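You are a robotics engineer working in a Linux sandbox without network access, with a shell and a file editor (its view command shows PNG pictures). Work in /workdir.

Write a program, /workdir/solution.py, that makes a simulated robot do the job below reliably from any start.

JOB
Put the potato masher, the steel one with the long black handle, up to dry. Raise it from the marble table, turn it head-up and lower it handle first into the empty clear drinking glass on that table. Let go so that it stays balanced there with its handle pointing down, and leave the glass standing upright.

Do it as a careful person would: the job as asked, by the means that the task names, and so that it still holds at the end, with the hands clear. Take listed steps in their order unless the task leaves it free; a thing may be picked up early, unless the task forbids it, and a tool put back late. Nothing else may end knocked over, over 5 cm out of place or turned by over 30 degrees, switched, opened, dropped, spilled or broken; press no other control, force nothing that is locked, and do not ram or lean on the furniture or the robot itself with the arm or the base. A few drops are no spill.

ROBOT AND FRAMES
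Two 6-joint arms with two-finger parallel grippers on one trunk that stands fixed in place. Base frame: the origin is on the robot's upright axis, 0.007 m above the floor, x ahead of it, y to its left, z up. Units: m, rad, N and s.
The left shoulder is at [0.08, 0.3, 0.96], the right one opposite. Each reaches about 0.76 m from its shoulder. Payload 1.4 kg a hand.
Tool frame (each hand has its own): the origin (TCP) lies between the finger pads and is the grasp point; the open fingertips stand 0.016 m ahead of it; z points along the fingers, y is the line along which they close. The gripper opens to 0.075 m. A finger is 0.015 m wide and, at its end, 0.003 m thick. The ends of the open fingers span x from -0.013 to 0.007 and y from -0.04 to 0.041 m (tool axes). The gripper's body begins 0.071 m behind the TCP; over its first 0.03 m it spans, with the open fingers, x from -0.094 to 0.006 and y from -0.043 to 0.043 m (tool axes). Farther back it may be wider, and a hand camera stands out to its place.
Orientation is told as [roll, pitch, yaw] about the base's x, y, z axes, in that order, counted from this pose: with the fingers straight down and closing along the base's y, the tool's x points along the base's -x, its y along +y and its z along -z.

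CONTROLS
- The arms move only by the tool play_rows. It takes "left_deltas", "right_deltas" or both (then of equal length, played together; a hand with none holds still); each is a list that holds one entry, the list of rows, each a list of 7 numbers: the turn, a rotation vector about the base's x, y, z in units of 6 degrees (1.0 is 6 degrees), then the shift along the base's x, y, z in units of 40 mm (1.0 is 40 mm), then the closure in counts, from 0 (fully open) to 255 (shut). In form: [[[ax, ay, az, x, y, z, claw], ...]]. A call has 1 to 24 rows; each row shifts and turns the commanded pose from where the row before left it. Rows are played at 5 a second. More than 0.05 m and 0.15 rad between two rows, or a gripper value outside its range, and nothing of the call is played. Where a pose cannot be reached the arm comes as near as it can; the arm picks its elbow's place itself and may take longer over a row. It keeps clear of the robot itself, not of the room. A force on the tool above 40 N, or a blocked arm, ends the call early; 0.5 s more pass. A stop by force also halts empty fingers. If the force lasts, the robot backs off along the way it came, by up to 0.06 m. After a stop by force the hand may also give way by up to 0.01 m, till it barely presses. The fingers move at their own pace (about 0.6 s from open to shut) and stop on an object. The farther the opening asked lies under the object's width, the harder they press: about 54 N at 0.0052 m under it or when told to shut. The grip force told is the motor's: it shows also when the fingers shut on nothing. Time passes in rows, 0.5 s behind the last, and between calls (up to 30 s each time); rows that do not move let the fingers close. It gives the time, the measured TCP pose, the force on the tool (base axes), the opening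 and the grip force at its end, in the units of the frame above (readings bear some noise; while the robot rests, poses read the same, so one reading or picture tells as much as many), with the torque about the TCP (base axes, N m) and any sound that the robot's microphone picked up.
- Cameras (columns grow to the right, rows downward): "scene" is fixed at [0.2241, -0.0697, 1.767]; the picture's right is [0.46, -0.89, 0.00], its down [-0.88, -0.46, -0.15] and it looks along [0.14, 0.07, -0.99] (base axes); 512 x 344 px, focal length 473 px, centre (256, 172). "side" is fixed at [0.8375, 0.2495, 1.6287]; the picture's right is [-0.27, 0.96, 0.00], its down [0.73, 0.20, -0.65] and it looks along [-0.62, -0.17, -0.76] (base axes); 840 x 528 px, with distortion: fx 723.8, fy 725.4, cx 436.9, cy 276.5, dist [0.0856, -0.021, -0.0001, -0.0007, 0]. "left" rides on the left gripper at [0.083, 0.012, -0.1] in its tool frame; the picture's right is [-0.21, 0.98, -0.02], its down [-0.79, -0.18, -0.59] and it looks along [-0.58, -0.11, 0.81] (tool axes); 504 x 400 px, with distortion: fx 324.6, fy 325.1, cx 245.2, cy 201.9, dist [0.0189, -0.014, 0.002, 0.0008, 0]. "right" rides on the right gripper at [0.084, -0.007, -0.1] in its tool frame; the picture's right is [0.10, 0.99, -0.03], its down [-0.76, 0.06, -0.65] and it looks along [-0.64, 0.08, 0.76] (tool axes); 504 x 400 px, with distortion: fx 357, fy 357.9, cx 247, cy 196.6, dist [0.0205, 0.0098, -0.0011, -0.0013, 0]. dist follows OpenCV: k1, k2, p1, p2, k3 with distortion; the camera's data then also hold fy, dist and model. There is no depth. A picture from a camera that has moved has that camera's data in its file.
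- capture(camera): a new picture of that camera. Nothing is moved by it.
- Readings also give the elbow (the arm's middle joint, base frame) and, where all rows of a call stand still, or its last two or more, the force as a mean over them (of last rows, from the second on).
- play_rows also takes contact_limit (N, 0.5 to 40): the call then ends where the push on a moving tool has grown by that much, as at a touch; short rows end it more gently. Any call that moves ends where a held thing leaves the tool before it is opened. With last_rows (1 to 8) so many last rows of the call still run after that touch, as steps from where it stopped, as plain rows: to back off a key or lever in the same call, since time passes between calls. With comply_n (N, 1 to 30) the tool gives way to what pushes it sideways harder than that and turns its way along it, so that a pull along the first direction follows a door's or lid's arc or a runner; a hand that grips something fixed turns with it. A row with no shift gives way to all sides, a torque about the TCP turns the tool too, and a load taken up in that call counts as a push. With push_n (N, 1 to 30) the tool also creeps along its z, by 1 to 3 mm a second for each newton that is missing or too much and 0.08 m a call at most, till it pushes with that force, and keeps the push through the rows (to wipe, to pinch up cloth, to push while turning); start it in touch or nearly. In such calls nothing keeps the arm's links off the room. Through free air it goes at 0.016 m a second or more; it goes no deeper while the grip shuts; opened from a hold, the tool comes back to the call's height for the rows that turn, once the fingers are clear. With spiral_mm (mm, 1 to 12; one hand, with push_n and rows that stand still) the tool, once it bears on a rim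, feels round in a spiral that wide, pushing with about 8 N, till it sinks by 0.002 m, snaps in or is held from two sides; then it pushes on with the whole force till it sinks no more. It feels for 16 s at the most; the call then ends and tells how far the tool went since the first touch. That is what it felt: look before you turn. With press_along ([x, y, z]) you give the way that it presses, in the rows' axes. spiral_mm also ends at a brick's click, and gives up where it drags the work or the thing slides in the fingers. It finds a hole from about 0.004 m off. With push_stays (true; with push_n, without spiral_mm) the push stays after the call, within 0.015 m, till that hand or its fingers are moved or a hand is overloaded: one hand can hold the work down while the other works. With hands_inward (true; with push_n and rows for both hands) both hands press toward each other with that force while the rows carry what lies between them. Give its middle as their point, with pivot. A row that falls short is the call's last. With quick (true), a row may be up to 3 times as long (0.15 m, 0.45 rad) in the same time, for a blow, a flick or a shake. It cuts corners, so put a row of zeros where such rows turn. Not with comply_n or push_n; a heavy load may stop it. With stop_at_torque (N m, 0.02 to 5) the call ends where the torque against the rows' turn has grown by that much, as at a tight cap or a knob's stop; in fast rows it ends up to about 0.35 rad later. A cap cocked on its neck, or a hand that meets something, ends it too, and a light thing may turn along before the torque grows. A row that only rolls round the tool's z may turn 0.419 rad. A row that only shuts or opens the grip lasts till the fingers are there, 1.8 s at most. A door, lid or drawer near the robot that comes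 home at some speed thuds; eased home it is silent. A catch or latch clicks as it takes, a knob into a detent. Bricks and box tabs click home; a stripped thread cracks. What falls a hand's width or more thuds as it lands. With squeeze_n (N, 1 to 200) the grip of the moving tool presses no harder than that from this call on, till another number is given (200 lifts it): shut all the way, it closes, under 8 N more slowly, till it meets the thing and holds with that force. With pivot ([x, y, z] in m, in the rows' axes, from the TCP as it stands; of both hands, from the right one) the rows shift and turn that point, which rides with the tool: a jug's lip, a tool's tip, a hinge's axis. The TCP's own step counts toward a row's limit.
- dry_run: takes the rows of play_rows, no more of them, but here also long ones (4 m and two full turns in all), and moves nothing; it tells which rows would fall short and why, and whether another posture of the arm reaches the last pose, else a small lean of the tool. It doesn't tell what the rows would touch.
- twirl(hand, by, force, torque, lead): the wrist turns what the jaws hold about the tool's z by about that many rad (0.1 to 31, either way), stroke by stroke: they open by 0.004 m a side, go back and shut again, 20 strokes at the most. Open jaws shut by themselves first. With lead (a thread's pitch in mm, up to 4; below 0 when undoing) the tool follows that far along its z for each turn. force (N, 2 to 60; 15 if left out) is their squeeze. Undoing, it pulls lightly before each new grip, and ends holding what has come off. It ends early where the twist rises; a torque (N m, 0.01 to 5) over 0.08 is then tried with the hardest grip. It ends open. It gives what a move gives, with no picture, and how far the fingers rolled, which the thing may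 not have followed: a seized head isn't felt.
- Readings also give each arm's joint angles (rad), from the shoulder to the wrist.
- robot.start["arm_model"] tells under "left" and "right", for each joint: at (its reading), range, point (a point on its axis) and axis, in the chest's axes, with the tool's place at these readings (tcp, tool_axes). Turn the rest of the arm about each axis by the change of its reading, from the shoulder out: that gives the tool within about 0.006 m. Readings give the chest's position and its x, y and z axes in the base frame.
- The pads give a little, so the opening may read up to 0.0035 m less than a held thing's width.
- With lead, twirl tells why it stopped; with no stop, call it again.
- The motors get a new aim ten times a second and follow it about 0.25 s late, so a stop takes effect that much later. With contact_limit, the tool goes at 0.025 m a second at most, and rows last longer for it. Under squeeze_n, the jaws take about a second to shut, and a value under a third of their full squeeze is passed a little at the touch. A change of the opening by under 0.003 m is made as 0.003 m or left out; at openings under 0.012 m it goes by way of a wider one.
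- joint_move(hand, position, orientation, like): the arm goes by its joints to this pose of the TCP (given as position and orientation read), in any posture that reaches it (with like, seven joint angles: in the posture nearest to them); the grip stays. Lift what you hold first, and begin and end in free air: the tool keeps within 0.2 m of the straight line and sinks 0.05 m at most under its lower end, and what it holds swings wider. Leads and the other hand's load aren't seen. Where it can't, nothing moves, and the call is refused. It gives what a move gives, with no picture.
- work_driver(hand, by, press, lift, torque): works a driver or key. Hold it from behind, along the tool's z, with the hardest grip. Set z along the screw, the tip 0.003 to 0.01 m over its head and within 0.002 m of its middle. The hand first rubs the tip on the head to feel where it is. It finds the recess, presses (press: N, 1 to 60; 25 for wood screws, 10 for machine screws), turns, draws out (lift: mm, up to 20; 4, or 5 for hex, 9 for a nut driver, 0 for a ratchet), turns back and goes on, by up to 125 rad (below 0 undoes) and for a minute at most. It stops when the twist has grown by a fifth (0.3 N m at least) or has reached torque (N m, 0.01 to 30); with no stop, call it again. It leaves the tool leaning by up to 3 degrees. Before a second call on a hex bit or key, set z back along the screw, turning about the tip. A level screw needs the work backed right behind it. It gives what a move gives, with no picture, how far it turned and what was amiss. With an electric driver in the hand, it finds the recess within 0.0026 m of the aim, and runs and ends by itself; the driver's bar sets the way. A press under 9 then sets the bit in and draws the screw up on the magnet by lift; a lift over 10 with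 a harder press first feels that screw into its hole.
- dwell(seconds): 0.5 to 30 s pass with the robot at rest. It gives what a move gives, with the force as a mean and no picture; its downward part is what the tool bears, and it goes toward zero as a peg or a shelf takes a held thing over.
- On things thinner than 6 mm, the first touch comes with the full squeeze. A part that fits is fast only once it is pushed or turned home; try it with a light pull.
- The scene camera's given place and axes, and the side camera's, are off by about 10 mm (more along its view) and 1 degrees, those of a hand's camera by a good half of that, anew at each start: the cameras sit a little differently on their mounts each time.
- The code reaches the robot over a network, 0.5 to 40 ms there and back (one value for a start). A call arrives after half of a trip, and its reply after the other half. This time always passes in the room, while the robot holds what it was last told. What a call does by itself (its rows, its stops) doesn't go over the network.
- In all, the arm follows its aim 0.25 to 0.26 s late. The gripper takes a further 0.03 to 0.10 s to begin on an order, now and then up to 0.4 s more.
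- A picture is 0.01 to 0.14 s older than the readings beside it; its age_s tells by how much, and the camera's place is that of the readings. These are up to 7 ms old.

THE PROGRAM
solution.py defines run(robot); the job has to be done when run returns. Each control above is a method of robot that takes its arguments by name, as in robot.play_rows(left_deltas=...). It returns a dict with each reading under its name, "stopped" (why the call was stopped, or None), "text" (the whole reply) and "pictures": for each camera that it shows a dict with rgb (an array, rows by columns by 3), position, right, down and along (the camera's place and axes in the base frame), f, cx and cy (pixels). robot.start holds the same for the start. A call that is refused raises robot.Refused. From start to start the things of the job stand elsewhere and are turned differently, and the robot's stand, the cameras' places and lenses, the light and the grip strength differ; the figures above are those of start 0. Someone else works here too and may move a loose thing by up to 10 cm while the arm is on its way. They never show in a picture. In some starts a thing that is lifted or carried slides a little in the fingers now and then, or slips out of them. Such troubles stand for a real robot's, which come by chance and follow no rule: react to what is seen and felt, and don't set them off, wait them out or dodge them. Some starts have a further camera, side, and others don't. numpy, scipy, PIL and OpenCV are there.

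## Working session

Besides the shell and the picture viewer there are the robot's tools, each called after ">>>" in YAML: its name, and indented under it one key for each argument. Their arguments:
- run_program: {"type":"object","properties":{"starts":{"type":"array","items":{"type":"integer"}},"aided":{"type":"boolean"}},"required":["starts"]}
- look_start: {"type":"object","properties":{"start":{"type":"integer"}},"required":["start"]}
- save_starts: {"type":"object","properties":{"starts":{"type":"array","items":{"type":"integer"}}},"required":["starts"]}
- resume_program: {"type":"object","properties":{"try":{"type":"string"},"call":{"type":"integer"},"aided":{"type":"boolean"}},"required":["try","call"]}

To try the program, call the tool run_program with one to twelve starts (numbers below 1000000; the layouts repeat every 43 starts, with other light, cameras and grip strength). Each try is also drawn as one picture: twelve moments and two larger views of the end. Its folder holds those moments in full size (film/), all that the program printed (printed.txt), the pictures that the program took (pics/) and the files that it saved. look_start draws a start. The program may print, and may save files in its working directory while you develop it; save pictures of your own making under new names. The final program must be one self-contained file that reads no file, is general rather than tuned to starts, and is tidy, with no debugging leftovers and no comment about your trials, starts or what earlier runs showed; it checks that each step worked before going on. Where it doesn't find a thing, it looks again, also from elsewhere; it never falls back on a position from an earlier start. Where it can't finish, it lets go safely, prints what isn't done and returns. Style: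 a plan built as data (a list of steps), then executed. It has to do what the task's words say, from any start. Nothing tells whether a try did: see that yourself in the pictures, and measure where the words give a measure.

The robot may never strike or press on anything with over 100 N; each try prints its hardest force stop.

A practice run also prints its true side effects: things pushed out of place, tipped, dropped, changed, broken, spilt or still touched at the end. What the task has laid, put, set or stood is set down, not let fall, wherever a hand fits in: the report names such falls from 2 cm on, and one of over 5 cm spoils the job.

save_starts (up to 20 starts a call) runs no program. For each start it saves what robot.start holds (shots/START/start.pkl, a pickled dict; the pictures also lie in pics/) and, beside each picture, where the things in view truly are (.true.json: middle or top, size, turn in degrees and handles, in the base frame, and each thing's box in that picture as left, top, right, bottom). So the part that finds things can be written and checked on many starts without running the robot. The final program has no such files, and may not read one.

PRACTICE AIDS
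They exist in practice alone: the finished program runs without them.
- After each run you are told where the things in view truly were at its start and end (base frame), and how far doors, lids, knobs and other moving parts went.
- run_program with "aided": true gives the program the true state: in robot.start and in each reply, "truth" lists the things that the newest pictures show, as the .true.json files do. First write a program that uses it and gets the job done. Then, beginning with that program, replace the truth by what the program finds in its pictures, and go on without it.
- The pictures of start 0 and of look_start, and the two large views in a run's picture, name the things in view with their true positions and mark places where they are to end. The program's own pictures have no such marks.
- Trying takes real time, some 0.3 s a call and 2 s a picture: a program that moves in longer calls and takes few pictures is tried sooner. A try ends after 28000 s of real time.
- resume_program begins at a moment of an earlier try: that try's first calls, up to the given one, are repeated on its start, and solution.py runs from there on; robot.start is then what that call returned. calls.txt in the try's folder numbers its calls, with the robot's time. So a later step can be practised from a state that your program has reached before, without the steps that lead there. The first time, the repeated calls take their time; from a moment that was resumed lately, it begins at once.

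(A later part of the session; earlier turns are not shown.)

```bash
cd /workdir && cat src/a_model.py src/b_vision.py
```

```text
"""Stand the potato masher, handle down, in the drinking glass.

The masher is taken by its plate, which holds it square to the fingers. Where the plate is out of
reach, the masher is first drawn closer by its handle. One hand carries it; the camera of the other
guides the handle into the glass. Poses are 4 x 4 matrices in the base frame; units are m and rad.
"""
import itertools
from collections import namedtuple

import cv2
import numpy as np
from scipy.spatial import KDTree
from scipy.spatial.transform import Rotation

X, Y, Z = np.eye(3)
rad = np.radians
norm = np.linalg.norm


class Setback(Exception):
    """A step did not work."""


# ---------------------------------------------------------------- geometry

def turn(vector):
    """Rotation matrices of rotation vectors."""
    vector = np.asarray(vector, float)
    angle = norm(vector, axis=-1)[..., None, None] / np.pi
    cross = np.cross(np.eye(3), vector[..., None, :])
    return np.eye(3) + np.sinc(angle) * cross + 0.5 * np.sinc(angle / 2) ** 2 * cross @ cross


def about(axis, angle):
    return turn(np.asarray(angle, float)[..., None] * axis)


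def pose(position=np.zeros(3), rotation=np.eye(3)):
    position, rotation = np.asarray(position, float), np.asarray(rotation, float)
    result = np.zeros(np.broadcast_shapes(position.shape[:-1], rotation.shape[:-2]) + (4, 4))
    result[..., :3, :3], result[..., :3, 3], result[..., 3, 3] = rotation, position, 1
    return result


def inverse(frame):
    return np.linalg.inv(frame)


def place(frame, points):
    """Points given in a frame (or in each of many frames), in base coordinates."""
    points = np.asarray(points, float)
    origin = frame[..., :3, 3] if points.ndim == 1 else frame[..., None, :3, 3]
    return points @ np.swapaxes(frame[..., :3, :3], -1, -2) + origin


def unit(vector):
    return vector / (norm(vector, axis=-1, keepdims=True) + 1e-12)


def heading(angle):
    return about(Z, angle)[..., 0]


def bearing_of(vector):
    return np.arctan2(vector[..., 1], vector[..., 0])


def turn_between(first, second):
    """Rotation vector that takes the first pose's axes to the second's."""
    return Rotation.from_matrix(second[..., :3, :3] @ np.swapaxes(first[..., :3, :3], -1, -2)).as_rotvec()


def blend(first, second, shares):
    """Poses on the straight way between two poses."""
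    shares = np.asarray(shares)[:, None]
    return pose(first[:3, 3] + shares * (second - first)[:3, 3],
                turn(shares * turn_between(first, second)) @ first[:3, :3])


def grid(*axes):
    """All combinations of the given values, one flat array for each axis."""
    return [values.ravel() for values in np.meshgrid(*axes, indexing='ij')]


# ---------------------------------------------------------------- the robot

SIDE = {'left': 1, 'right': -1}
OTHER = {'left': 'right', 'right': 'left'}
SHOULDER = {hand: np.array([0.06, 0.3 * side, 0.96]) for hand, side in SIDE.items()}
SHOULDER_LINK, UPPER_ARM, FOREARM, WRIST_LINK = 0.02, 0.264, np.array([0.245, 0, 0.06]), 0.074
WRIST_TO_TOOL = pose([0.1662, 0, -0.044], about(Y, np.pi / 2))
JOINT_LOW = np.array([-1.4, -1.536, 0.5, -1.536, -1.536, -2.059])
JOINT_HIGH = np.array([1.4, 2.059, 3.054, 1.536, 1.536, 2.059])
TOOL_DOWN = np.diag([-1.0, 1.0, -1.0])
BEAM_MIDDLE, BEAM_HALF = np.array([0.075, 0, 0.862]), np.array([0.115, 0.41, 0.032])
POST_MIDDLE, POST_RADIUS = np.array([-0.02, 0]), 0.04
FINGERTIP, WIDE_OPEN, GRASP_OPENING = 0.016, 0.075, 0.052
FINGER_CORNERS = np.array([[0.004, -0.002, 0.018], [-0.008, -0.002, 0.018], [0.006, 0.006, 0.018],
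                           [-0.1, -0.003, -0.06], [0.008, -0.003, -0.07], [0.008, 0.042, -0.058]])
PALM_CORNERS = np.array([[x, y, -0.058] for x in (-0.1, 0.01) for y in (-0.06, 0.06)])


def hand_balls(opening):
    """Balls (x, y, z, radius) that fill the hand and its camera."""
    finger = np.array([[-0.07, 0.024, -0.066, 0.018], [-0.04, 0.022, -0.053, 0.019], [-0.008, 0.022, -0.055, 0.019],
                       [-0.028, 0.013, -0.028, 0.012], [-0.004, 0.013, -0.024, 0.012], [-0.003, 0.003, 0.006, 0.01]])
    half = np.vstack([finger + [0, opening / 2, 0, 0], [[-0.075, 0.03, -0.08, 0.028], [-0.015, 0.03, -0.08, 0.028]]])
    middle = [[-0.044, 0, -0.175, 0.036], [-0.044, 0, -0.125, 0.036], [0.02, 0, -0.12, 0.02],
              [0.055, 0, -0.12, 0.015], [0.088, 0, -0.116, 0.022]]
    return np.vstack([middle, half, half * [1, -1, 1, 1]])


GRASPING_HAND = hand_balls(GRASP_OPENING)
LINK_BALLS = [np.array([[0, 0, 0.09, 0.045], [0, 0, 0.18, 0.045], [0, 0, 0.264, 0.06]]),
              np.array([[0.04, 0, 0.05, 0.055], [0.11, 0, 0.06, 0.042], [0.18, 0, 0.06, 0.042], [*FOREARM, 0.045]]),
              np.array([[0.03, 0, 0.04, 0.04], [0.074, 0, 0.045, 0.04]]),
              hand_balls(WIDE_OPEN)]
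BALL_RADII = np.concatenate([balls[:, 3] for balls in LINK_BALLS])


def links(hand, joints):
    """Poses of the upper arm, the forearm, the wrist and the tool."""
    swing, shoulder, elbow, pitch, yaw, roll = np.moveaxis(np.asarray(joints, float), -1, 0)
    upper = pose(SHOULDER[hand], about(Z, swing)) @ pose(SHOULDER_LINK * X, about(Y, shoulder))
    fore = upper @ pose(UPPER_ARM * Z, about(Y, elbow - np.pi / 2))
    wrist = fore @ pose(FOREARM, about(Y, pitch))
    return upper, fore, wrist, wrist @ pose(WRIST_LINK * X, about(Z, yaw) @ about(X, roll)) @ WRIST_TO_TOOL


def joints_for(hand, tool):
    """Joint angles for tool poses, and the play left to the nearest limit (below 0: out of reach)."""
    wrist = tool @ inverse(WRIST_TO_TOOL)
    x, y, z = np.moveaxis(wrist[..., :3, 3] - SHOULDER[hand], -1, 0)
    swing = np.arctan2(y, x)
    local = about(Z, -swing) @ wrist[..., :3, :3]
    slope = np.arctan2(-local[..., 2, 0], local[..., 0, 0])
    yaw = np.arcsin(np.clip(local[..., 1, 0], -1, 1))
    roll = np.arctan2(-local[..., 1, 2], local[..., 1, 1])
    out = np.hypot(x, y) - WRIST_LINK * np.cos(slope) - SHOULDER_LINK
    up = z + WRIST_LINK * np.sin(slope)
    a, b, span = UPPER_ARM, norm(FOREARM), np.hypot(out, up)
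    c = np.clip(span, 0.05, a + b - 1e-6)
    shoulder = np.pi / 2 - np.arctan2(up, out) - np.arccos((a * a + c * c - b * b) / (2 * a * c))
    elbow = np.pi - np.arccos((a * a + b * b - c * c) / (2 * a * b)) + np.arctan2(FOREARM[2], FOREARM[0])
    joints = np.stack([swing, shoulder, elbow, slope - shoulder - elbow + np.pi / 2, yaw, roll], -1)
    play = np.minimum(joints - JOINT_LOW, JOINT_HIGH - joints).min(-1)
    return joints, np.minimum(play, 10 * (a + b - span))


def arm_balls(hand, joints):
    """Middles of the balls that fill an arm; their radii are BALL_RADII."""
    return np.concatenate([place(link, balls[:, :3])
                           for link, balls in zip(links(hand, joints), LINK_BALLS)], -2)


def read_tool(reply, hand):
    rotation = Rotation.from_euler('xyz', reply[hand + '_orientation']).as_matrix() @ TOOL_DOWN
    return pose(reply[hand + '_position'], rotation)


# ---------------------------------------------------------------- the things

# The masher's frame lies in the middle of its plate: x points from the handle to the head, y along
# the plate's long side. The black grip runs from NECK to HEEL; the masher bears on its TIP.
NECK, HEEL, TIP = -0.102, -0.225, -0.257
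HANDLE_HALF = np.array([0, 0.009, 0.006])
PLATE_HALF_LENGTH, PLATE_HALF_WIDTH, WIRE_SPREAD, WIRE_BEND = 0.04, 0.02, 0.035, -0.072
LYING = pose(0.021 * Z, about(Y, -rad(4)))
# The glass's frame lies in the middle of its foot.
GLASS_HEIGHT, RIM_RADIUS, FOOT_RADIUS, GLASS_FLOOR = 0.105, 0.035, 0.029, 0.008


def stroke(start, end, count):
    """Points along a line, each followed by the line's direction."""
    start, end = np.array(start, float), np.array(end, float)
    points = start + (np.arange(count)[:, None] + 0.5) / count * (end - start)
    return np.hstack([points, np.tile(unit(end - start), (count, 1))])


MASHER_BALLS = np.array([[x, 0, 0, 0.012] for x in np.linspace(TIP + 0.01, NECK, 6)]
                        + [[x, y, 0, 0.02] for x in (-0.012, -0.06) for y in (-0.022, 0.022)])
HEAD_LINES = np.vstack([line for s in (1, -1) for line in (
    stroke([0, -PLATE_HALF_LENGTH, s * PLATE_HALF_WIDTH], [0, PLATE_HALF_LENGTH, s * PLATE_HALF_WIDTH], 7),
    stroke([0, s * WIRE_SPREAD, 0], [WIRE_BEND, s * WIRE_SPREAD, 0], 7),
    stroke([WIRE_BEND, s * WIRE_SPREAD, 0], [NECK, 0, 0], 5))])


def lying(x, y, level, yaw):
    """Poses of the masher as it lies on a table of this height, with its plate over (x, y)."""
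    return pose(np.stack(np.broadcast_arrays(x, y, level), -1), about(Z, yaw)) @ LYING


def laid_flat(masher, kept):
    """The masher's pose without stray tilt; the point of its axis at x = kept stays where it is."""
    flat = lying(0, 0, 0, bearing_of(masher[:3, 0]))
    return pose(place(masher, kept * X) - place(flat, kept * X)) @ flat


# ---------------------------------------------------------------- pictures

UNSEEN = 0.2  # the support that a hidden part of a model counts for


def blurred(image, sigma):
    return cv2.GaussianBlur(image, (0, 0), sigma)


def disc(radius):
    return cv2.getStructuringElement(cv2.MORPH_ELLIPSE, (2 * int(radius) + 1,) * 2)


def camera_frame(picture):
    axes = np.array([picture['right'], picture['down'], picture['along']], float)
    return pose(picture['position'], Rotation.from_matrix(axes.T).as_matrix())


class View:
    """A picture with its camera, its edges and the part of it that the robot leaves open."""

    def __init__(self, name, picture, readings, distance):
        self.frame = camera_frame(picture)
        self.focal = np.array([picture['f'], picture.get('fy', picture['f'])])
        self.centre = np.array([picture['cx'], picture['cy']]) - 0.5
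        self.distortion = picture.get('dist', np.zeros(5))
        sigma = max(0.8, 0.001 * self.focal[0] / distance)
        colour = np.log(np.asarray(picture['rgb'], np.float32) + 12)
        self.light = blurred(colour.mean(2), sigma)
        self.green = blurred(colour[..., 1] - colour[..., 0], 1.5 * sigma)
        tensor = 0
        for channel in (self.light, 1.5 * self.green):
            dx, dy = cv2.Sobel(channel, -1, 1, 0) / 8, cv2.Sobel(channel, -1, 0, 1) / 8
            tensor = tensor + np.dstack([dy * dy - dx * dx, -2 * dx * dy, dx * dx + dy * dy])
        tensor = blurred(tensor, 0.9 * sigma)
        self.contrast = np.sqrt(tensor[..., 2])
        self.grain = np.percentile(self.contrast[self.light >= np.median(self.light)], 35)
        self.edges = tensor[..., :2] / (tensor[..., 2:] + np.float32((2 * self.grain) ** 2 + 1e-7))
        self.open = self.left_open(name, readings)

    @property
    def eye(self):
        return self.frame[:3, 3]

    def left_open(self, name, readings):
        mask = np.ones(self.light.shape, np.float32)
        solids = []
        for hand in SIDE:
            tool = read_tool(readings, hand)
            if hand == name:
                finger = FINGER_CORNERS + readings[hand + '_width'] / 2 * Y
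                solids += [place(tool, solid) for solid in (finger, finger * [1, -1, 1], PALM_CORNERS)]
                continue
            balls = arm_balls(hand, joints_for(hand, tool)[0])
            depths = (balls - self.eye) @ self.frame[:3, 2]
            for (u, v), depth, radius in zip(self.project(balls), depths, BALL_RADII):
                if depth > 0.08:
                    cv2.circle(mask, (int(u), int(v)), int(radius * self.focal[0] / depth), 0, -1)
        for solid in solids:
            cv2.fillConvexPoly(mask, cv2.convexHull(self.project(solid).astype(np.int32)), 0)
        return mask

    def project(self, points):
        local = (points - self.eye) @ self.frame[:3, :3]
        depth = np.maximum(local[..., 2], 1e-3)
        x, y = local[..., 0] / depth, local[..., 1] / depth
        k1, k2, p1, p2, k3 = self.distortion
        r2 = np.minimum(x * x + y * y, 2)
        gain = 1 + r2 * (k1 + r2 * (k2 + r2 * k3)) + np.clip(2 * (p1 * y + p2 * x), -0.1, 0.1)
        return np.stack([x * gain + p2 * r2, y * gain + p1 * r2], -1) * self.focal + self.centre

    @staticmethod
    def sample(image, pixels):
        rows = pixels.reshape(-1, pixels.shape[-2], 2).astype(np.float32)
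        parts = [cv2.remap(image, rows[k:k + 30000], None, cv2.INTER_LINEAR) for k in range(0, len(rows), 30000)]
        return np.concatenate(parts).reshape(pixels.shape[:-1] + image.shape[2:])

    def at(self, image, points):
        return self.sample(image, self.project(points))

    def line_support(self, points, directions):
        """How well the picture's edges run along the given directions at the given points, up to 1."""
        pixels = self.project(points)
        du, dv = np.moveaxis(unit(self.project(points + 1e-3 * directions) - pixels), -1, 0)
        edges = self.sample(self.edges, pixels)
        support = np.maximum(edges[..., 0] * (du * du - dv * dv) + edges[..., 1] * 2 * du * dv, -0.3)
        return (UNSEEN + (support - UNSEEN) * self.sample(self.open, pixels)).mean(-1)

    def dark_support(self, inside, outside):
        """How much darker the picture is at the inner points than at the outer ones, up to 1."""
        inside, outside = self.project(inside), self.project(outside)
        seen = (self.sample(self.open, inside) > 0.99) & (self.sample(self.open, outside) > 0.99)
        step = self.sample(self.light, outside) - self.sample(self.light, inside)
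        return np.where(seen, np.tanh(step / 0.45), UNSEEN).mean(-1)

    def masher_support(self, mashers):
        """Support for the handle and for the head of a masher in each of these poses."""
        axis = mashers[:, None, :3, 0]
        spine = place(mashers, np.linspace(HEEL + 0.005, NECK - 0.005, 10)[:, None] * X)
        across = unit(np.cross(axis, spine - self.eye))
        half = norm(across @ mashers[:, :3, :3] * HANDLE_HALF, axis=-1, keepdims=True)
        handle = 0.15 * self.dark_support(spine[:, :1], spine[:, :1] - 0.012 * axis)
        handle += 0.05 * self.dark_support(spine[:, -1:], spine[:, -1:] + 0.016 * axis)
        for side in (across, -across):
            handle += 0.25 * self.dark_support(spine, spine + side * (half + 0.005))
            handle += 0.15 * self.line_support(spine + side * half, axis)
        directions = HEAD_LINES[:, 3:] @ np.swapaxes(mashers[:, :3, :3], 1, 2)
        return handle, self.line_support(place(mashers, HEAD_LINES[:, :3]), directions)

    def glass_support(self, feet):
        """Support for an upright glass on each of these spots: its rim, sides, foot and tint."""
        to_eye = self.eye - feet
        bearing = bearing_of(to_eye)[:, None]
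        flare = (RIM_RADIUS - FOOT_RADIUS) / GLASS_HEIGHT
        edge = np.arccos(np.clip((FOOT_RADIUS + flare * to_eye[:, 2:])
                                 / (norm(to_eye[:, :2], axis=1, keepdims=True) + 1e-6), -1, 1))

        def wall(angles, heights, beyond=0.0):
            angles, heights = np.broadcast_arrays(bearing + angles, heights)
            out = np.stack([np.cos(angles), np.sin(angles), 0 * angles], -1)
            heights = heights[..., None]
            return feet[:, None] + out * (FOOT_RADIUS + flare * heights + beyond) + heights * Z, out

        flanks, levels = edge * np.repeat([1, -1], 8), np.tile(np.linspace(0.1, 0.9, 8), 2) * GLASS_HEIGHT
        points, out = wall(np.linspace(0, 2 * np.pi, 28, endpoint=False), GLASS_HEIGHT)
        support = 0.5 * self.line_support(points, np.cross(Z, out))
        points, out = wall(flanks, levels)
        support += 0.27 * self.line_support(points, Z + flare * out)
        points, out = wall(edge * np.linspace(-1, 1, 8), 0.006)
        support += 0.13 * self.line_support(points, np.cross(Z, out))
        inner, outer = (self.at(self.green, wall(flanks[:, ::2], levels[::2], beyond)[0])
                        for beyond in (-0.012, 0.012))
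        return support + 0.1 * np.tanh(np.median(inner - outer, axis=-1) / 0.03)


def climb(support, spread, count=500, rounds=9, shrink=0.62):
    """Offsets of about the given spread that have the best support, and that support."""
    random = np.random.default_rng(0)
    spread = np.asarray(spread, float)
    best = np.zeros((1, len(spread)))
    for k in range(rounds):
        size = count * 3 if k == 0 else count
        steps = shrink ** k * random.standard_normal((size, len(spread)))
        trials = np.vstack([best, best[random.integers(len(best), size=size)] + steps])
        scores = support(trials * spread) - 0.004 * (trials ** 2).sum(1)
        best = trials[np.argsort(-scores)[:12]]
    return best[0] * spread, scores.max()


def sight_axes(view, point):
    """Directions across and along the line of sight to a point, as rows."""
    along = unit(point - view.eye)
    across = unit(np.cross(view.frame[:3, 1], along))
    return np.array([across, np.cross(along, across), along])


def fit_glass(view, foot, spread):
    """The spot of the glass near a guess, and its support. The spread is across and along the view."""
    axes = sight_axes(view, foot + 0.7 * GLASS_HEIGHT * Z)
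    offset, support = climb(lambda offsets: view.glass_support(foot + offsets @ axes), spread, 200, 7)
    return foot + offset @ axes, support


def fit_masher(views, guess, shift, tilt, pivot=-0.11, head_share=0.5, count=500):
    """The masher's pose near a guess, and its support.

    It is shifted across and along the first view, and tilted about its own axes through the pivot.
    """
    middle = guess @ pose(pivot * X)
    axes = sight_axes(views[0], middle[:3, 3])

    def moved(offsets):
        return pose(offsets[..., :3] @ axes) @ middle @ pose(rotation=turn(offsets[..., 3:])) @ pose(-pivot * X)

    def support(offsets):
        mashers = moved(offsets)
        handle, head = np.mean([view.masher_support(mashers) for view in views], 0)
        return handle + head_share * (head - handle)

    offset, best = climb(support, [*shift, *tilt], count)
    return moved(offset), best


# ---------------------------------------------------------------- the table seen from above

CELL = 0.003
MAP_X, MAP_Y = np.arange(0.0, 1.15, CELL), np.arange(-0.8, 0.8, CELL)


def map_points(level):
    x, y = np.meshgrid(MAP_X, MAP_Y, indexing='ij')
    return np.dstack([x, y, np.full_like(x, level)])


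def look_up(field, points):
    rows = np.clip(np.rint((points[..., 0] - MAP_X[0]) / CELL).astype(int), 0, len(MAP_X) - 1)
    columns = np.clip(np.rint((points[..., 1] - MAP_Y[0]) / CELL).astype(int), 0, len(MAP_Y) - 1)
    return field[rows, columns]


def depth_in(mask):
    """For each cell, how far it lies inside the mask (below 0: outside)."""
    inside, outside = (cv2.distanceTransform(part.astype(np.uint8), cv2.DIST_L2, 5) for part in (mask, ~mask))
    return np.clip(inside - outside, -500, 500) * CELL


def peaks(scores, count, apart=0.04):
    """Cells of the highest separate peaks of a map."""
    scores = scores.astype(np.float32)
    for _ in range(count):
        cell = np.unravel_index(scores.argmax(), scores.shape)
        if scores[cell] <= 0:
            return
        yield cell
        cv2.circle(scores, (int(cell[1]), int(cell[0])), int(apart / CELL), 0, -1)


def map_table(view, level):
    """Masks of the table's top and of what stands on it or hides it."""
    points = map_points(level)
    contrast = np.where(view.at(view.open, points) > 0.5, view.at(view.contrast, points), 1)
    smooth = cv2.morphologyEx((contrast < 0.04).astype(np.uint8), cv2.MORPH_OPEN, disc(3))
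    _, labels = cv2.connectedComponents(cv2.erode(smooth, disc(5)))
    brightness = np.bincount(labels.ravel(), np.exp(2 * view.at(view.light, points)).ravel())
    if len(brightness) < 2:
        raise Setback('the table is not to be seen')
    bare = cv2.dilate((labels == 1 + brightness[1:].argmax()).astype(np.uint8), disc(6))
    top = cv2.fillConvexPoly(np.zeros_like(bare), cv2.convexHull(cv2.findNonZero(bare)), 1) > 0
    covered = (depth_in(top) > 0.015) & (bare == 0)
    return top, covered & (depth_in(covered & (contrast > 0.085)) > -0.015)


def find_lying_masher(view, level, region):
    """The best match for the masher lying in a region of the map, and its support."""
    points = map_points(level)
    seen = (view.at(view.open, points) > 0.99) & region
    light = view.at(view.light, points)
    if not seen.any():
        return None, 0.0
    dark = np.clip(cv2.morphologyEx(light, cv2.MORPH_BLACKHAT, disc(0.018 / CELL)) / 0.6, 0, 1) * seen
    x, y = np.meshgrid(*[np.arange(-25, 26) * CELL] * 2, indexing='ij')
    yaws, length = rad(np.arange(0, 180, 5)), NECK - HEEL
    responses = []
    for yaw in yaws:
        along, across = np.abs(x * np.cos(yaw) + y * np.sin(yaw)), np.abs(y * np.cos(yaw) - x * np.sin(yaw))
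        bar = (along < length / 2) & (across < 0.007)
        flanks = (along < length / 2 + 0.01) & (np.abs(across - 0.019) < 0.004)
        responses.append(cv2.filter2D(dark, -1, bar / bar.sum() - flanks / flanks.sum()))
    best = None, 0.0
    response = np.max(responses, 0)
    for cell in peaks(response * (response > max(0.25, 0.6 * response.max())), 3):
        bar_yaw = yaws[np.argmax([each[cell] for each in responses])]
        for yaw in (bar_yaw, bar_yaw + np.pi):
            guess = lying(*(points[cell] - (NECK + HEEL) / 2 * heading(yaw)), yaw)
            match = fit_masher([view], guess, (0.005, 0.005, 0.012), rad([2, 2, 2.5]))
            best = max(best, match, key=lambda each: each[1])
    return best


def find_glasses(view, level, region, count):
    """Matches for the glass in a region of the map, with their support, the best first."""
    points = map_points(level)
    region = region & (view.at(view.open, points + 0.7 * GLASS_HEIGHT * Z) > 0.5)
    scores = np.zeros(region.shape)
    if region.any():
        scores[region] = view.glass_support(points[region])
    matches = [fit_glass(view, points[cell], (0.003, 0.003, 0.012)) for cell in peaks(scores, count, 0.02)]
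    return sorted(matches, key=lambda match: -match[1])
```

```bash
cd /workdir && cat src/c_plan.py
```

```text
# ---------------------------------------------------------------- planning

SLIM_HEIGHT, BULKY_HEIGHT = 0.03, 0.09  # other things are taken to be about as high as they are wide
LEAST_PLAY = 0.08
HOVER, LIFT = 0.095, 0.035
LEAN = rad(15)


def outside(*gaps):
    """Distance to a solid, from the gaps to it along axes that stand square to each other."""
    gaps = np.array(gaps)
    return norm(np.maximum(gaps, 0), axis=0) + np.minimum(gaps.max(0), 0)


def between(middles, radii, balls):
    """The least gap between each set of balls and the fixed balls (rows of x, y, z, radius)."""
    squares = (middles ** 2).sum(-1)[..., None] - 2 * middles @ balls[:, :3].T + (balls[:, :3] ** 2).sum(-1)
    return ((np.sqrt(np.maximum(squares, 0)) - balls[:, 3]).min(-1) - radii).min(-1)


def as_balls(middles, radii):
    return np.column_stack([middles.reshape(-1, 3), np.resize(radii, middles.size // 3)])


class Room:
    """The table and what the hands have to keep clear of."""

    def __init__(self, level, top, things, glass=None):
        self.level, self.on_table, self.from_things = level, depth_in(top), -depth_in(things)
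        self.from_bulky = -depth_in(self.from_things < -0.021) - 0.024
        self.shift, self.glass = np.zeros(3), glass

    def move(self, shift):
        self.shift, self.glass, self.level = self.shift + shift, self.glass + shift, self.level + shift[2]

    def inland(self, points):
        """How far points lie inside the table's edge."""
        return look_up(self.on_table, points - self.shift)

    def elbow_room(self, points):
        """How far points lie from the other things, seen from above."""
        return look_up(self.from_things, points - self.shift)

    def clearance(self, middles, radii):
        """The least gap between each set of balls and the things, the glass and the trunk."""
        height = middles[..., 2] - self.level
        gaps = [outside(self.elbow_room(middles), height - SLIM_HEIGHT) + 0.01,
                outside(look_up(self.from_bulky, middles - self.shift), height - BULKY_HEIGHT) + 0.01,
                outside(*np.moveaxis(np.abs(middles - BEAM_MIDDLE) - BEAM_HALF, -1, 0)),
                norm(middles[..., :2] - POST_MIDDLE, axis=-1) - POST_RADIUS]
        if self.glass is not None:
            apart = middles - self.glass
            gaps.append(outside(norm(apart[..., :2], axis=-1) - RIM_RADIUS, apart[..., 2] - GLASS_HEIGHT))
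        return (np.min(gaps, 0) - radii).min(-1)

    def hand_clearance(self, tools):
        return self.clearance(place(tools, GRASPING_HAND[:, :3]), GRASPING_HAND[:, 3])

    def masher_clearance(self, mashers):
        middles = place(mashers, MASHER_BALLS[:, :3])
        return np.minimum(self.clearance(middles, MASHER_BALLS[:, 3]), self.inland(middles).min(-1))


Grips = namedtuple('Grips', 'held skew poise')
Grasp = namedtuple('Grasp', 'hand approach held spot')  # spot: where to lay the masher, or None for the glass


def grips_at(spots, across, pitches, rolls=(0,), skews=(0,)):
    """Ways to hold the lying masher with the fingertips on the table.

    Held is the tool's pose in the masher's frame. Skew is how the masher turns to that pose as the
    fingers close on it askew. Poise rates how plain the grip is.
    """
    spot, flip, pitch, roll, skew = grid(range(len(spots)), [0, np.pi], rad(pitches), rad(rolls), rad(skews))
    points = np.array(spots)[spot] @ [X, Y]
    points[:, 2] = FINGERTIP + 0.012 * np.abs(roll) - place(LYING, points)[:, 2]
    held = pose(points, about(X, roll) @ TOOL_DOWN @ about(Z, across + flip) @ about(Y, -pitch))
    overhang = np.maximum(NECK - points[:, 0], 0)
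    poise = 1 - 0.4 * np.abs(pitch - 0.1) - 0.7 * np.abs(skew) - (0.7 + 6 * overhang) * np.abs(roll) - 2 * overhang
    poise *= 1 - 14 * np.abs(points[:, 1])
    return Grips(held, pose(points, about(Z, skew)) @ pose(-points), np.maximum(poise, 0.02))


PITCHES, ROLLS, SKEWS = [-10, 0, 10, 20, 29, 37], [0, -12, 12, -24, 24], [0, -20, 20]
PLATE_GRIPS = grips_at([(0, 0)], np.pi / 2, PITCHES)
SHIFT_GRIPS = Grips(*map(np.concatenate, zip(
    grips_at([(0, 0)], np.pi / 2, PITCHES, skews=SKEWS),
    grips_at([(-0.122, 0), (-0.15, 0), (-0.18, 0), (-0.205, 0)], 0, PITCHES, ROLLS, SKEWS),
    grips_at([(-0.05, -WIRE_SPREAD), (-0.05, WIRE_SPREAD)], 0, PITCHES[1:], ROLLS, SKEWS))))


def hovering(tools, height=HOVER):
    """The tool drawn back along its fingers till it is this much higher."""
    return tools @ pose(height * Z / np.minimum(tools[..., 2, 2:3], -0.7))


def rate_grasps(room, hand, tools):
    """From 0 (barely possible) to 1 (ample reach and room) for each of these tool poses."""
    stations = np.array([tools, pose(LIFT * Z) @ tools, hovering(tools)])
    rating = (joints_for(hand, stations)[1].min(0) - LEAST_PLAY) / 0.25
    reached = rating > 0
    gap = room.hand_clearance(stations[:, reached]).min(0)
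    rating[reached] = np.minimum(rating[reached], (gap - 0.01) / 0.04)
    return np.minimum(rating, 1)


def plan_route(hand, glass, up):
    """The best tool poses that lead the handle into the glass, and their rating.

    They hold the tip over the rim, under the rim, near the floor with the masher leaning, and on the
    floor. The sign up tells whether the tool's y points to the masher's head.
    """
    swing, entry, side = grid(rad([0, -20, 20, -40, 40]), rad([0, 8, 15]), rad([0, -45, 45, -90, 90]))
    outward = bearing_of(glass - SHOULDER[hand])
    ahead, lean_way = heading(outward + swing), heading(outward + swing + side)
    upright = np.stack([np.cross(up * Z, ahead), up * Z + 0 * ahead, ahead], -1)
    reaching, leaning = entry[:, None] * np.cross(heading(outward), Z), LEAN * np.cross(Z, lean_way)
    tips = [(GLASS_HEIGHT + 0.05) * Z, (GLASS_HEIGHT - 0.03) * Z, 0.03 * Z - 0.01 * lean_way, -0.01 * lean_way]
    tilts = turn([reaching, reaching / 2, leaning, leaning])
    routes = np.array([pose(glass + tip - TIP * tilt[..., 2], tilt @ upright) for tip, tilt in zip(tips, tilts)])
    rating = np.minimum((joints_for(hand, routes)[1].min(0) - LEAST_PLAY) / 0.25, 1)
    rating *= np.where(rating > 0, 1 - 0.2 * np.abs(swing) - 1.5 * entry - 0.12 * np.abs(side), 1)
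    return routes[:, rating.argmax()], rating.max()


def rate_plate_grasps(room, mashers):
    """Ratings, by hand, masher pose and grip, for taking the masher by its plate to the glass."""
    ratings = []
    for hand in SIDE:
        onward = np.where(PLATE_GRIPS.held[:, 0, 1] > 0, *(plan_route(hand, room.glass, up)[1] for up in (1, -1)))
        rating = rate_grasps(room, hand, mashers[:, None] @ PLATE_GRIPS.held)
        ratings.append(np.minimum(rating, onward) * PLATE_GRIPS.poise)
    return np.array(ratings)


def free_spots(room):
    """Poses in which the masher could lie on the table before the robot."""
    x, y, yaw = grid(np.arange(0.3, 0.72, 0.035), np.arange(-0.42, 0.43, 0.035), rad(np.arange(0, 360, 15)))
    spots = lying(x, y, room.level, yaw)
    spots[:, :3, 3] -= NECK * heading(yaw)
    return spots[room.masher_clearance(spots) > 0.04]


def plan_shift(room, masher, to_beat):
    """A grasp by which the masher can be laid where its plate is easier to take, or None.

    If one shift cannot bring it to such a spot, it is brought nearer to one.
    """
    spots = free_spots(room)
    worth = rate_plate_grasps(room, spots).max((0, 2))
    if not (worth > to_beat).any():
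        return None
    ends = place(np.concatenate([[masher], spots]), [[0, 0, 0], TIP * X]).reshape(-1, 6)
    travel = norm(ends[1:] - ends[0], axis=1)
    remaining = KDTree(ends[1:][worth > to_beat]).query(ends)[0]
    worth = np.where(worth > to_beat, worth, -2 - 5 * remaining[1:]) - 1.4 * travel
    useful = remaining[1:] <= max(remaining[0] - 0.04, 0)
    spots, worth = spots[useful], worth[useful]
    options = []
    for hand in SIDE:
        ease = rate_grasps(room, hand, masher @ SHIFT_GRIPS.skew @ SHIFT_GRIPS.held)
        for k in np.argsort(-ease * SHIFT_GRIPS.poise)[:min(40, (ease > 0).sum())]:
            held, skew, poise = (values[k] for values in SHIFT_GRIPS)
            there = rate_grasps(room, hand, spots @ held)
            merit = worth + 1.5 * poise * np.minimum(ease[k], there)
            options += [(merit[j], Grasp(hand, skew @ held, held, spots[j])) for j in np.flatnonzero(there > 0)]
    for _, grasp in sorted(options, key=lambda option: -option[0]):
        tools = blend(masher @ grasp.approach, grasp.spot @ grasp.held, np.linspace(0, 1, 16))
        gaps = room.masher_clearance(tools @ inverse(grasp.held)), room.hand_clearance(tools)
        if (gaps[0].min() >= min(0.03, room.masher_clearance(masher) - 0.003)
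                and gaps[1].min() >= min(0.03, gaps[1][0] - 0.003)
                and joints_for(grasp.hand, pose(LIFT * Z) @ tools)[1].min() > LEAST_PLAY):
            return grasp
    return None


def plan_grasp(room, masher):
    """The next grasp: by the plate if that leads to the glass with ease, else one that shifts the masher."""
    ratings = rate_plate_grasps(room, masher[None])[:, 0]
    hand, grip = np.unravel_index(ratings.argmax(), ratings.shape)
    held, rating = PLATE_GRIPS.held[grip], ratings.max()
    direct = Grasp(list(SIDE)[hand], held, held, None) if rating > 0 else None
    grasp = direct if rating > 0.45 else plan_shift(room, masher, max(rating + 0.2, 0) if direct else 0) or direct
    if grasp is None:
        raise Setback('no hand can take the masher to the glass')
    return grasp


def plan_way(room, hand, start, goal, fixed, grip=None):
    """Tool poses along a curve in joint space that keeps the arm and what it holds in the clear."""
    first, last = joints_for(hand, start)[0], joints_for(hand, goal)[0]
    radii = BALL_RADII if grip is None else np.concatenate([BALL_RADII, MASHER_BALLS[:, 3]])

    def curves(bends, count):
        shares = np.linspace(0, 1, count)[:, None]
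        return first + shares * (last - first) + np.sin(np.pi * shares * [1, 2, 3]) @ bends.reshape(-1, 3, 6)

    def examine(joints):
        middles, tools = arm_balls(hand, joints), links(hand, joints)[-1]
        overhang = np.zeros(joints.shape[:-1])
        if grip is not None:
            mashers = tools @ inverse(grip)
            middles = np.concatenate([middles, place(mashers, MASHER_BALLS[:, :3])], -2)
            overhang = np.maximum(0.08 - room.inland(place(mashers, NECK * X)), 0)
        gap = np.min([room.clearance(middles, radii), between(middles, radii, fixed),
                      (middles[..., 2] - radii).min(-1) - room.level], 0)
        play = np.minimum(np.minimum(joints - JOINT_LOW, JOINT_HIGH - joints).min(-1), joints_for(hand, tools)[1])
        length = norm(np.diff(middles, axis=-3), axis=-1).max(-1).sum(-1)
        return gap, play, length + 3 * overhang.mean(-1)

    def merit(bends):
        gap, play, cost = examine(curves(bends, 26))
        want = np.maximum(0.05 - gap, 0) + 0.3 * np.maximum(0.15 - play, 0)
        return -cost - 30 * want.mean(-1) - 30 * want.max(-1)

    def fits(bends, least_gap, least_play):
        gap, play, _ = examine(curves(bends, 60)[0])
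        return (gap.min() > min(least_gap, gap[0], gap[-1]) - 0.004
                and play.min() > min(least_play, play[0], play[-1]) - 0.02)

    bends = np.zeros(18)
    if grip is not None or not fits(bends, 0.045, 0.12):
        for width, count in ((0.25, 80), (0.5, 300)):
            bends, _ = climb(merit, np.repeat([width, width / 2, width / 4], 6), count, 14, 0.8)
            if fits(bends, 0.02, 0.05):
                break
        else:
            raise Setback(f'there is no clear way for the {hand} arm')
    return links(hand, curves(bends, 500)[0])[-1]


def plan_vantages(room, hand, lens, marks, fixed):
    """Tool poses from which the hand's camera sees the marks, with their lines of sight and merit.

    The lens is an earlier view of that camera with the tool's pose in it; it tells what the fingers hide.
    """
    view, tool = lens
    bearing, slope, distance, roll = grid(rad(np.arange(0, 360, 10)), rad([30, 40, 50, 62, 75]),
                                          [0.28, 0.35, 0.43], rad(np.arange(0, 360, 20)))
    axes = about(Z, bearing) @ about(Y, slope + np.pi / 2) @ about(Z, roll)
    cameras = pose(marks.mean(0) - distance[:, None] * axes[..., 2], axes @ about(X, -rad(12)))
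    tools = cameras @ inverse(view.frame) @ tool
    joints, play = joints_for(hand, tools)
    cameras, tools, joints, play, distance, sights = (
        values[play > 0.15] for values in (cameras, tools, joints, play, distance, axes[..., 2]))
    middles, eyes = arm_balls(hand, joints), cameras[:, None, :3, 3]
    gap = np.min([room.clearance(middles, BALL_RADII), between(middles, BALL_RADII, fixed),
                  (middles[..., 2] - BALL_RADII).min(-1) - room.level - GLASS_HEIGHT], 0)
    merit = np.zeros(len(tools))
    if len(tools):
        shown = view.at(view.open, place(view.frame @ inverse(cameras), marks)).mean(-1)
        rays = marks - eyes
        behind = eyes + rays * (room.level - eyes[..., 2:]) / np.minimum(rays[..., 2:], -0.01)
        plain = (np.minimum(room.inland(behind), room.elbow_room(behind)) > 0.01).mean(-1)
        merit = 3 * shown + 1.5 * plain + np.minimum(play, 0.3) + 10 * np.minimum(gap, 0.07) - 1.5 * distance
    return tools[gap > 0.035], sights[gap > 0.035], merit[gap > 0.035]
```

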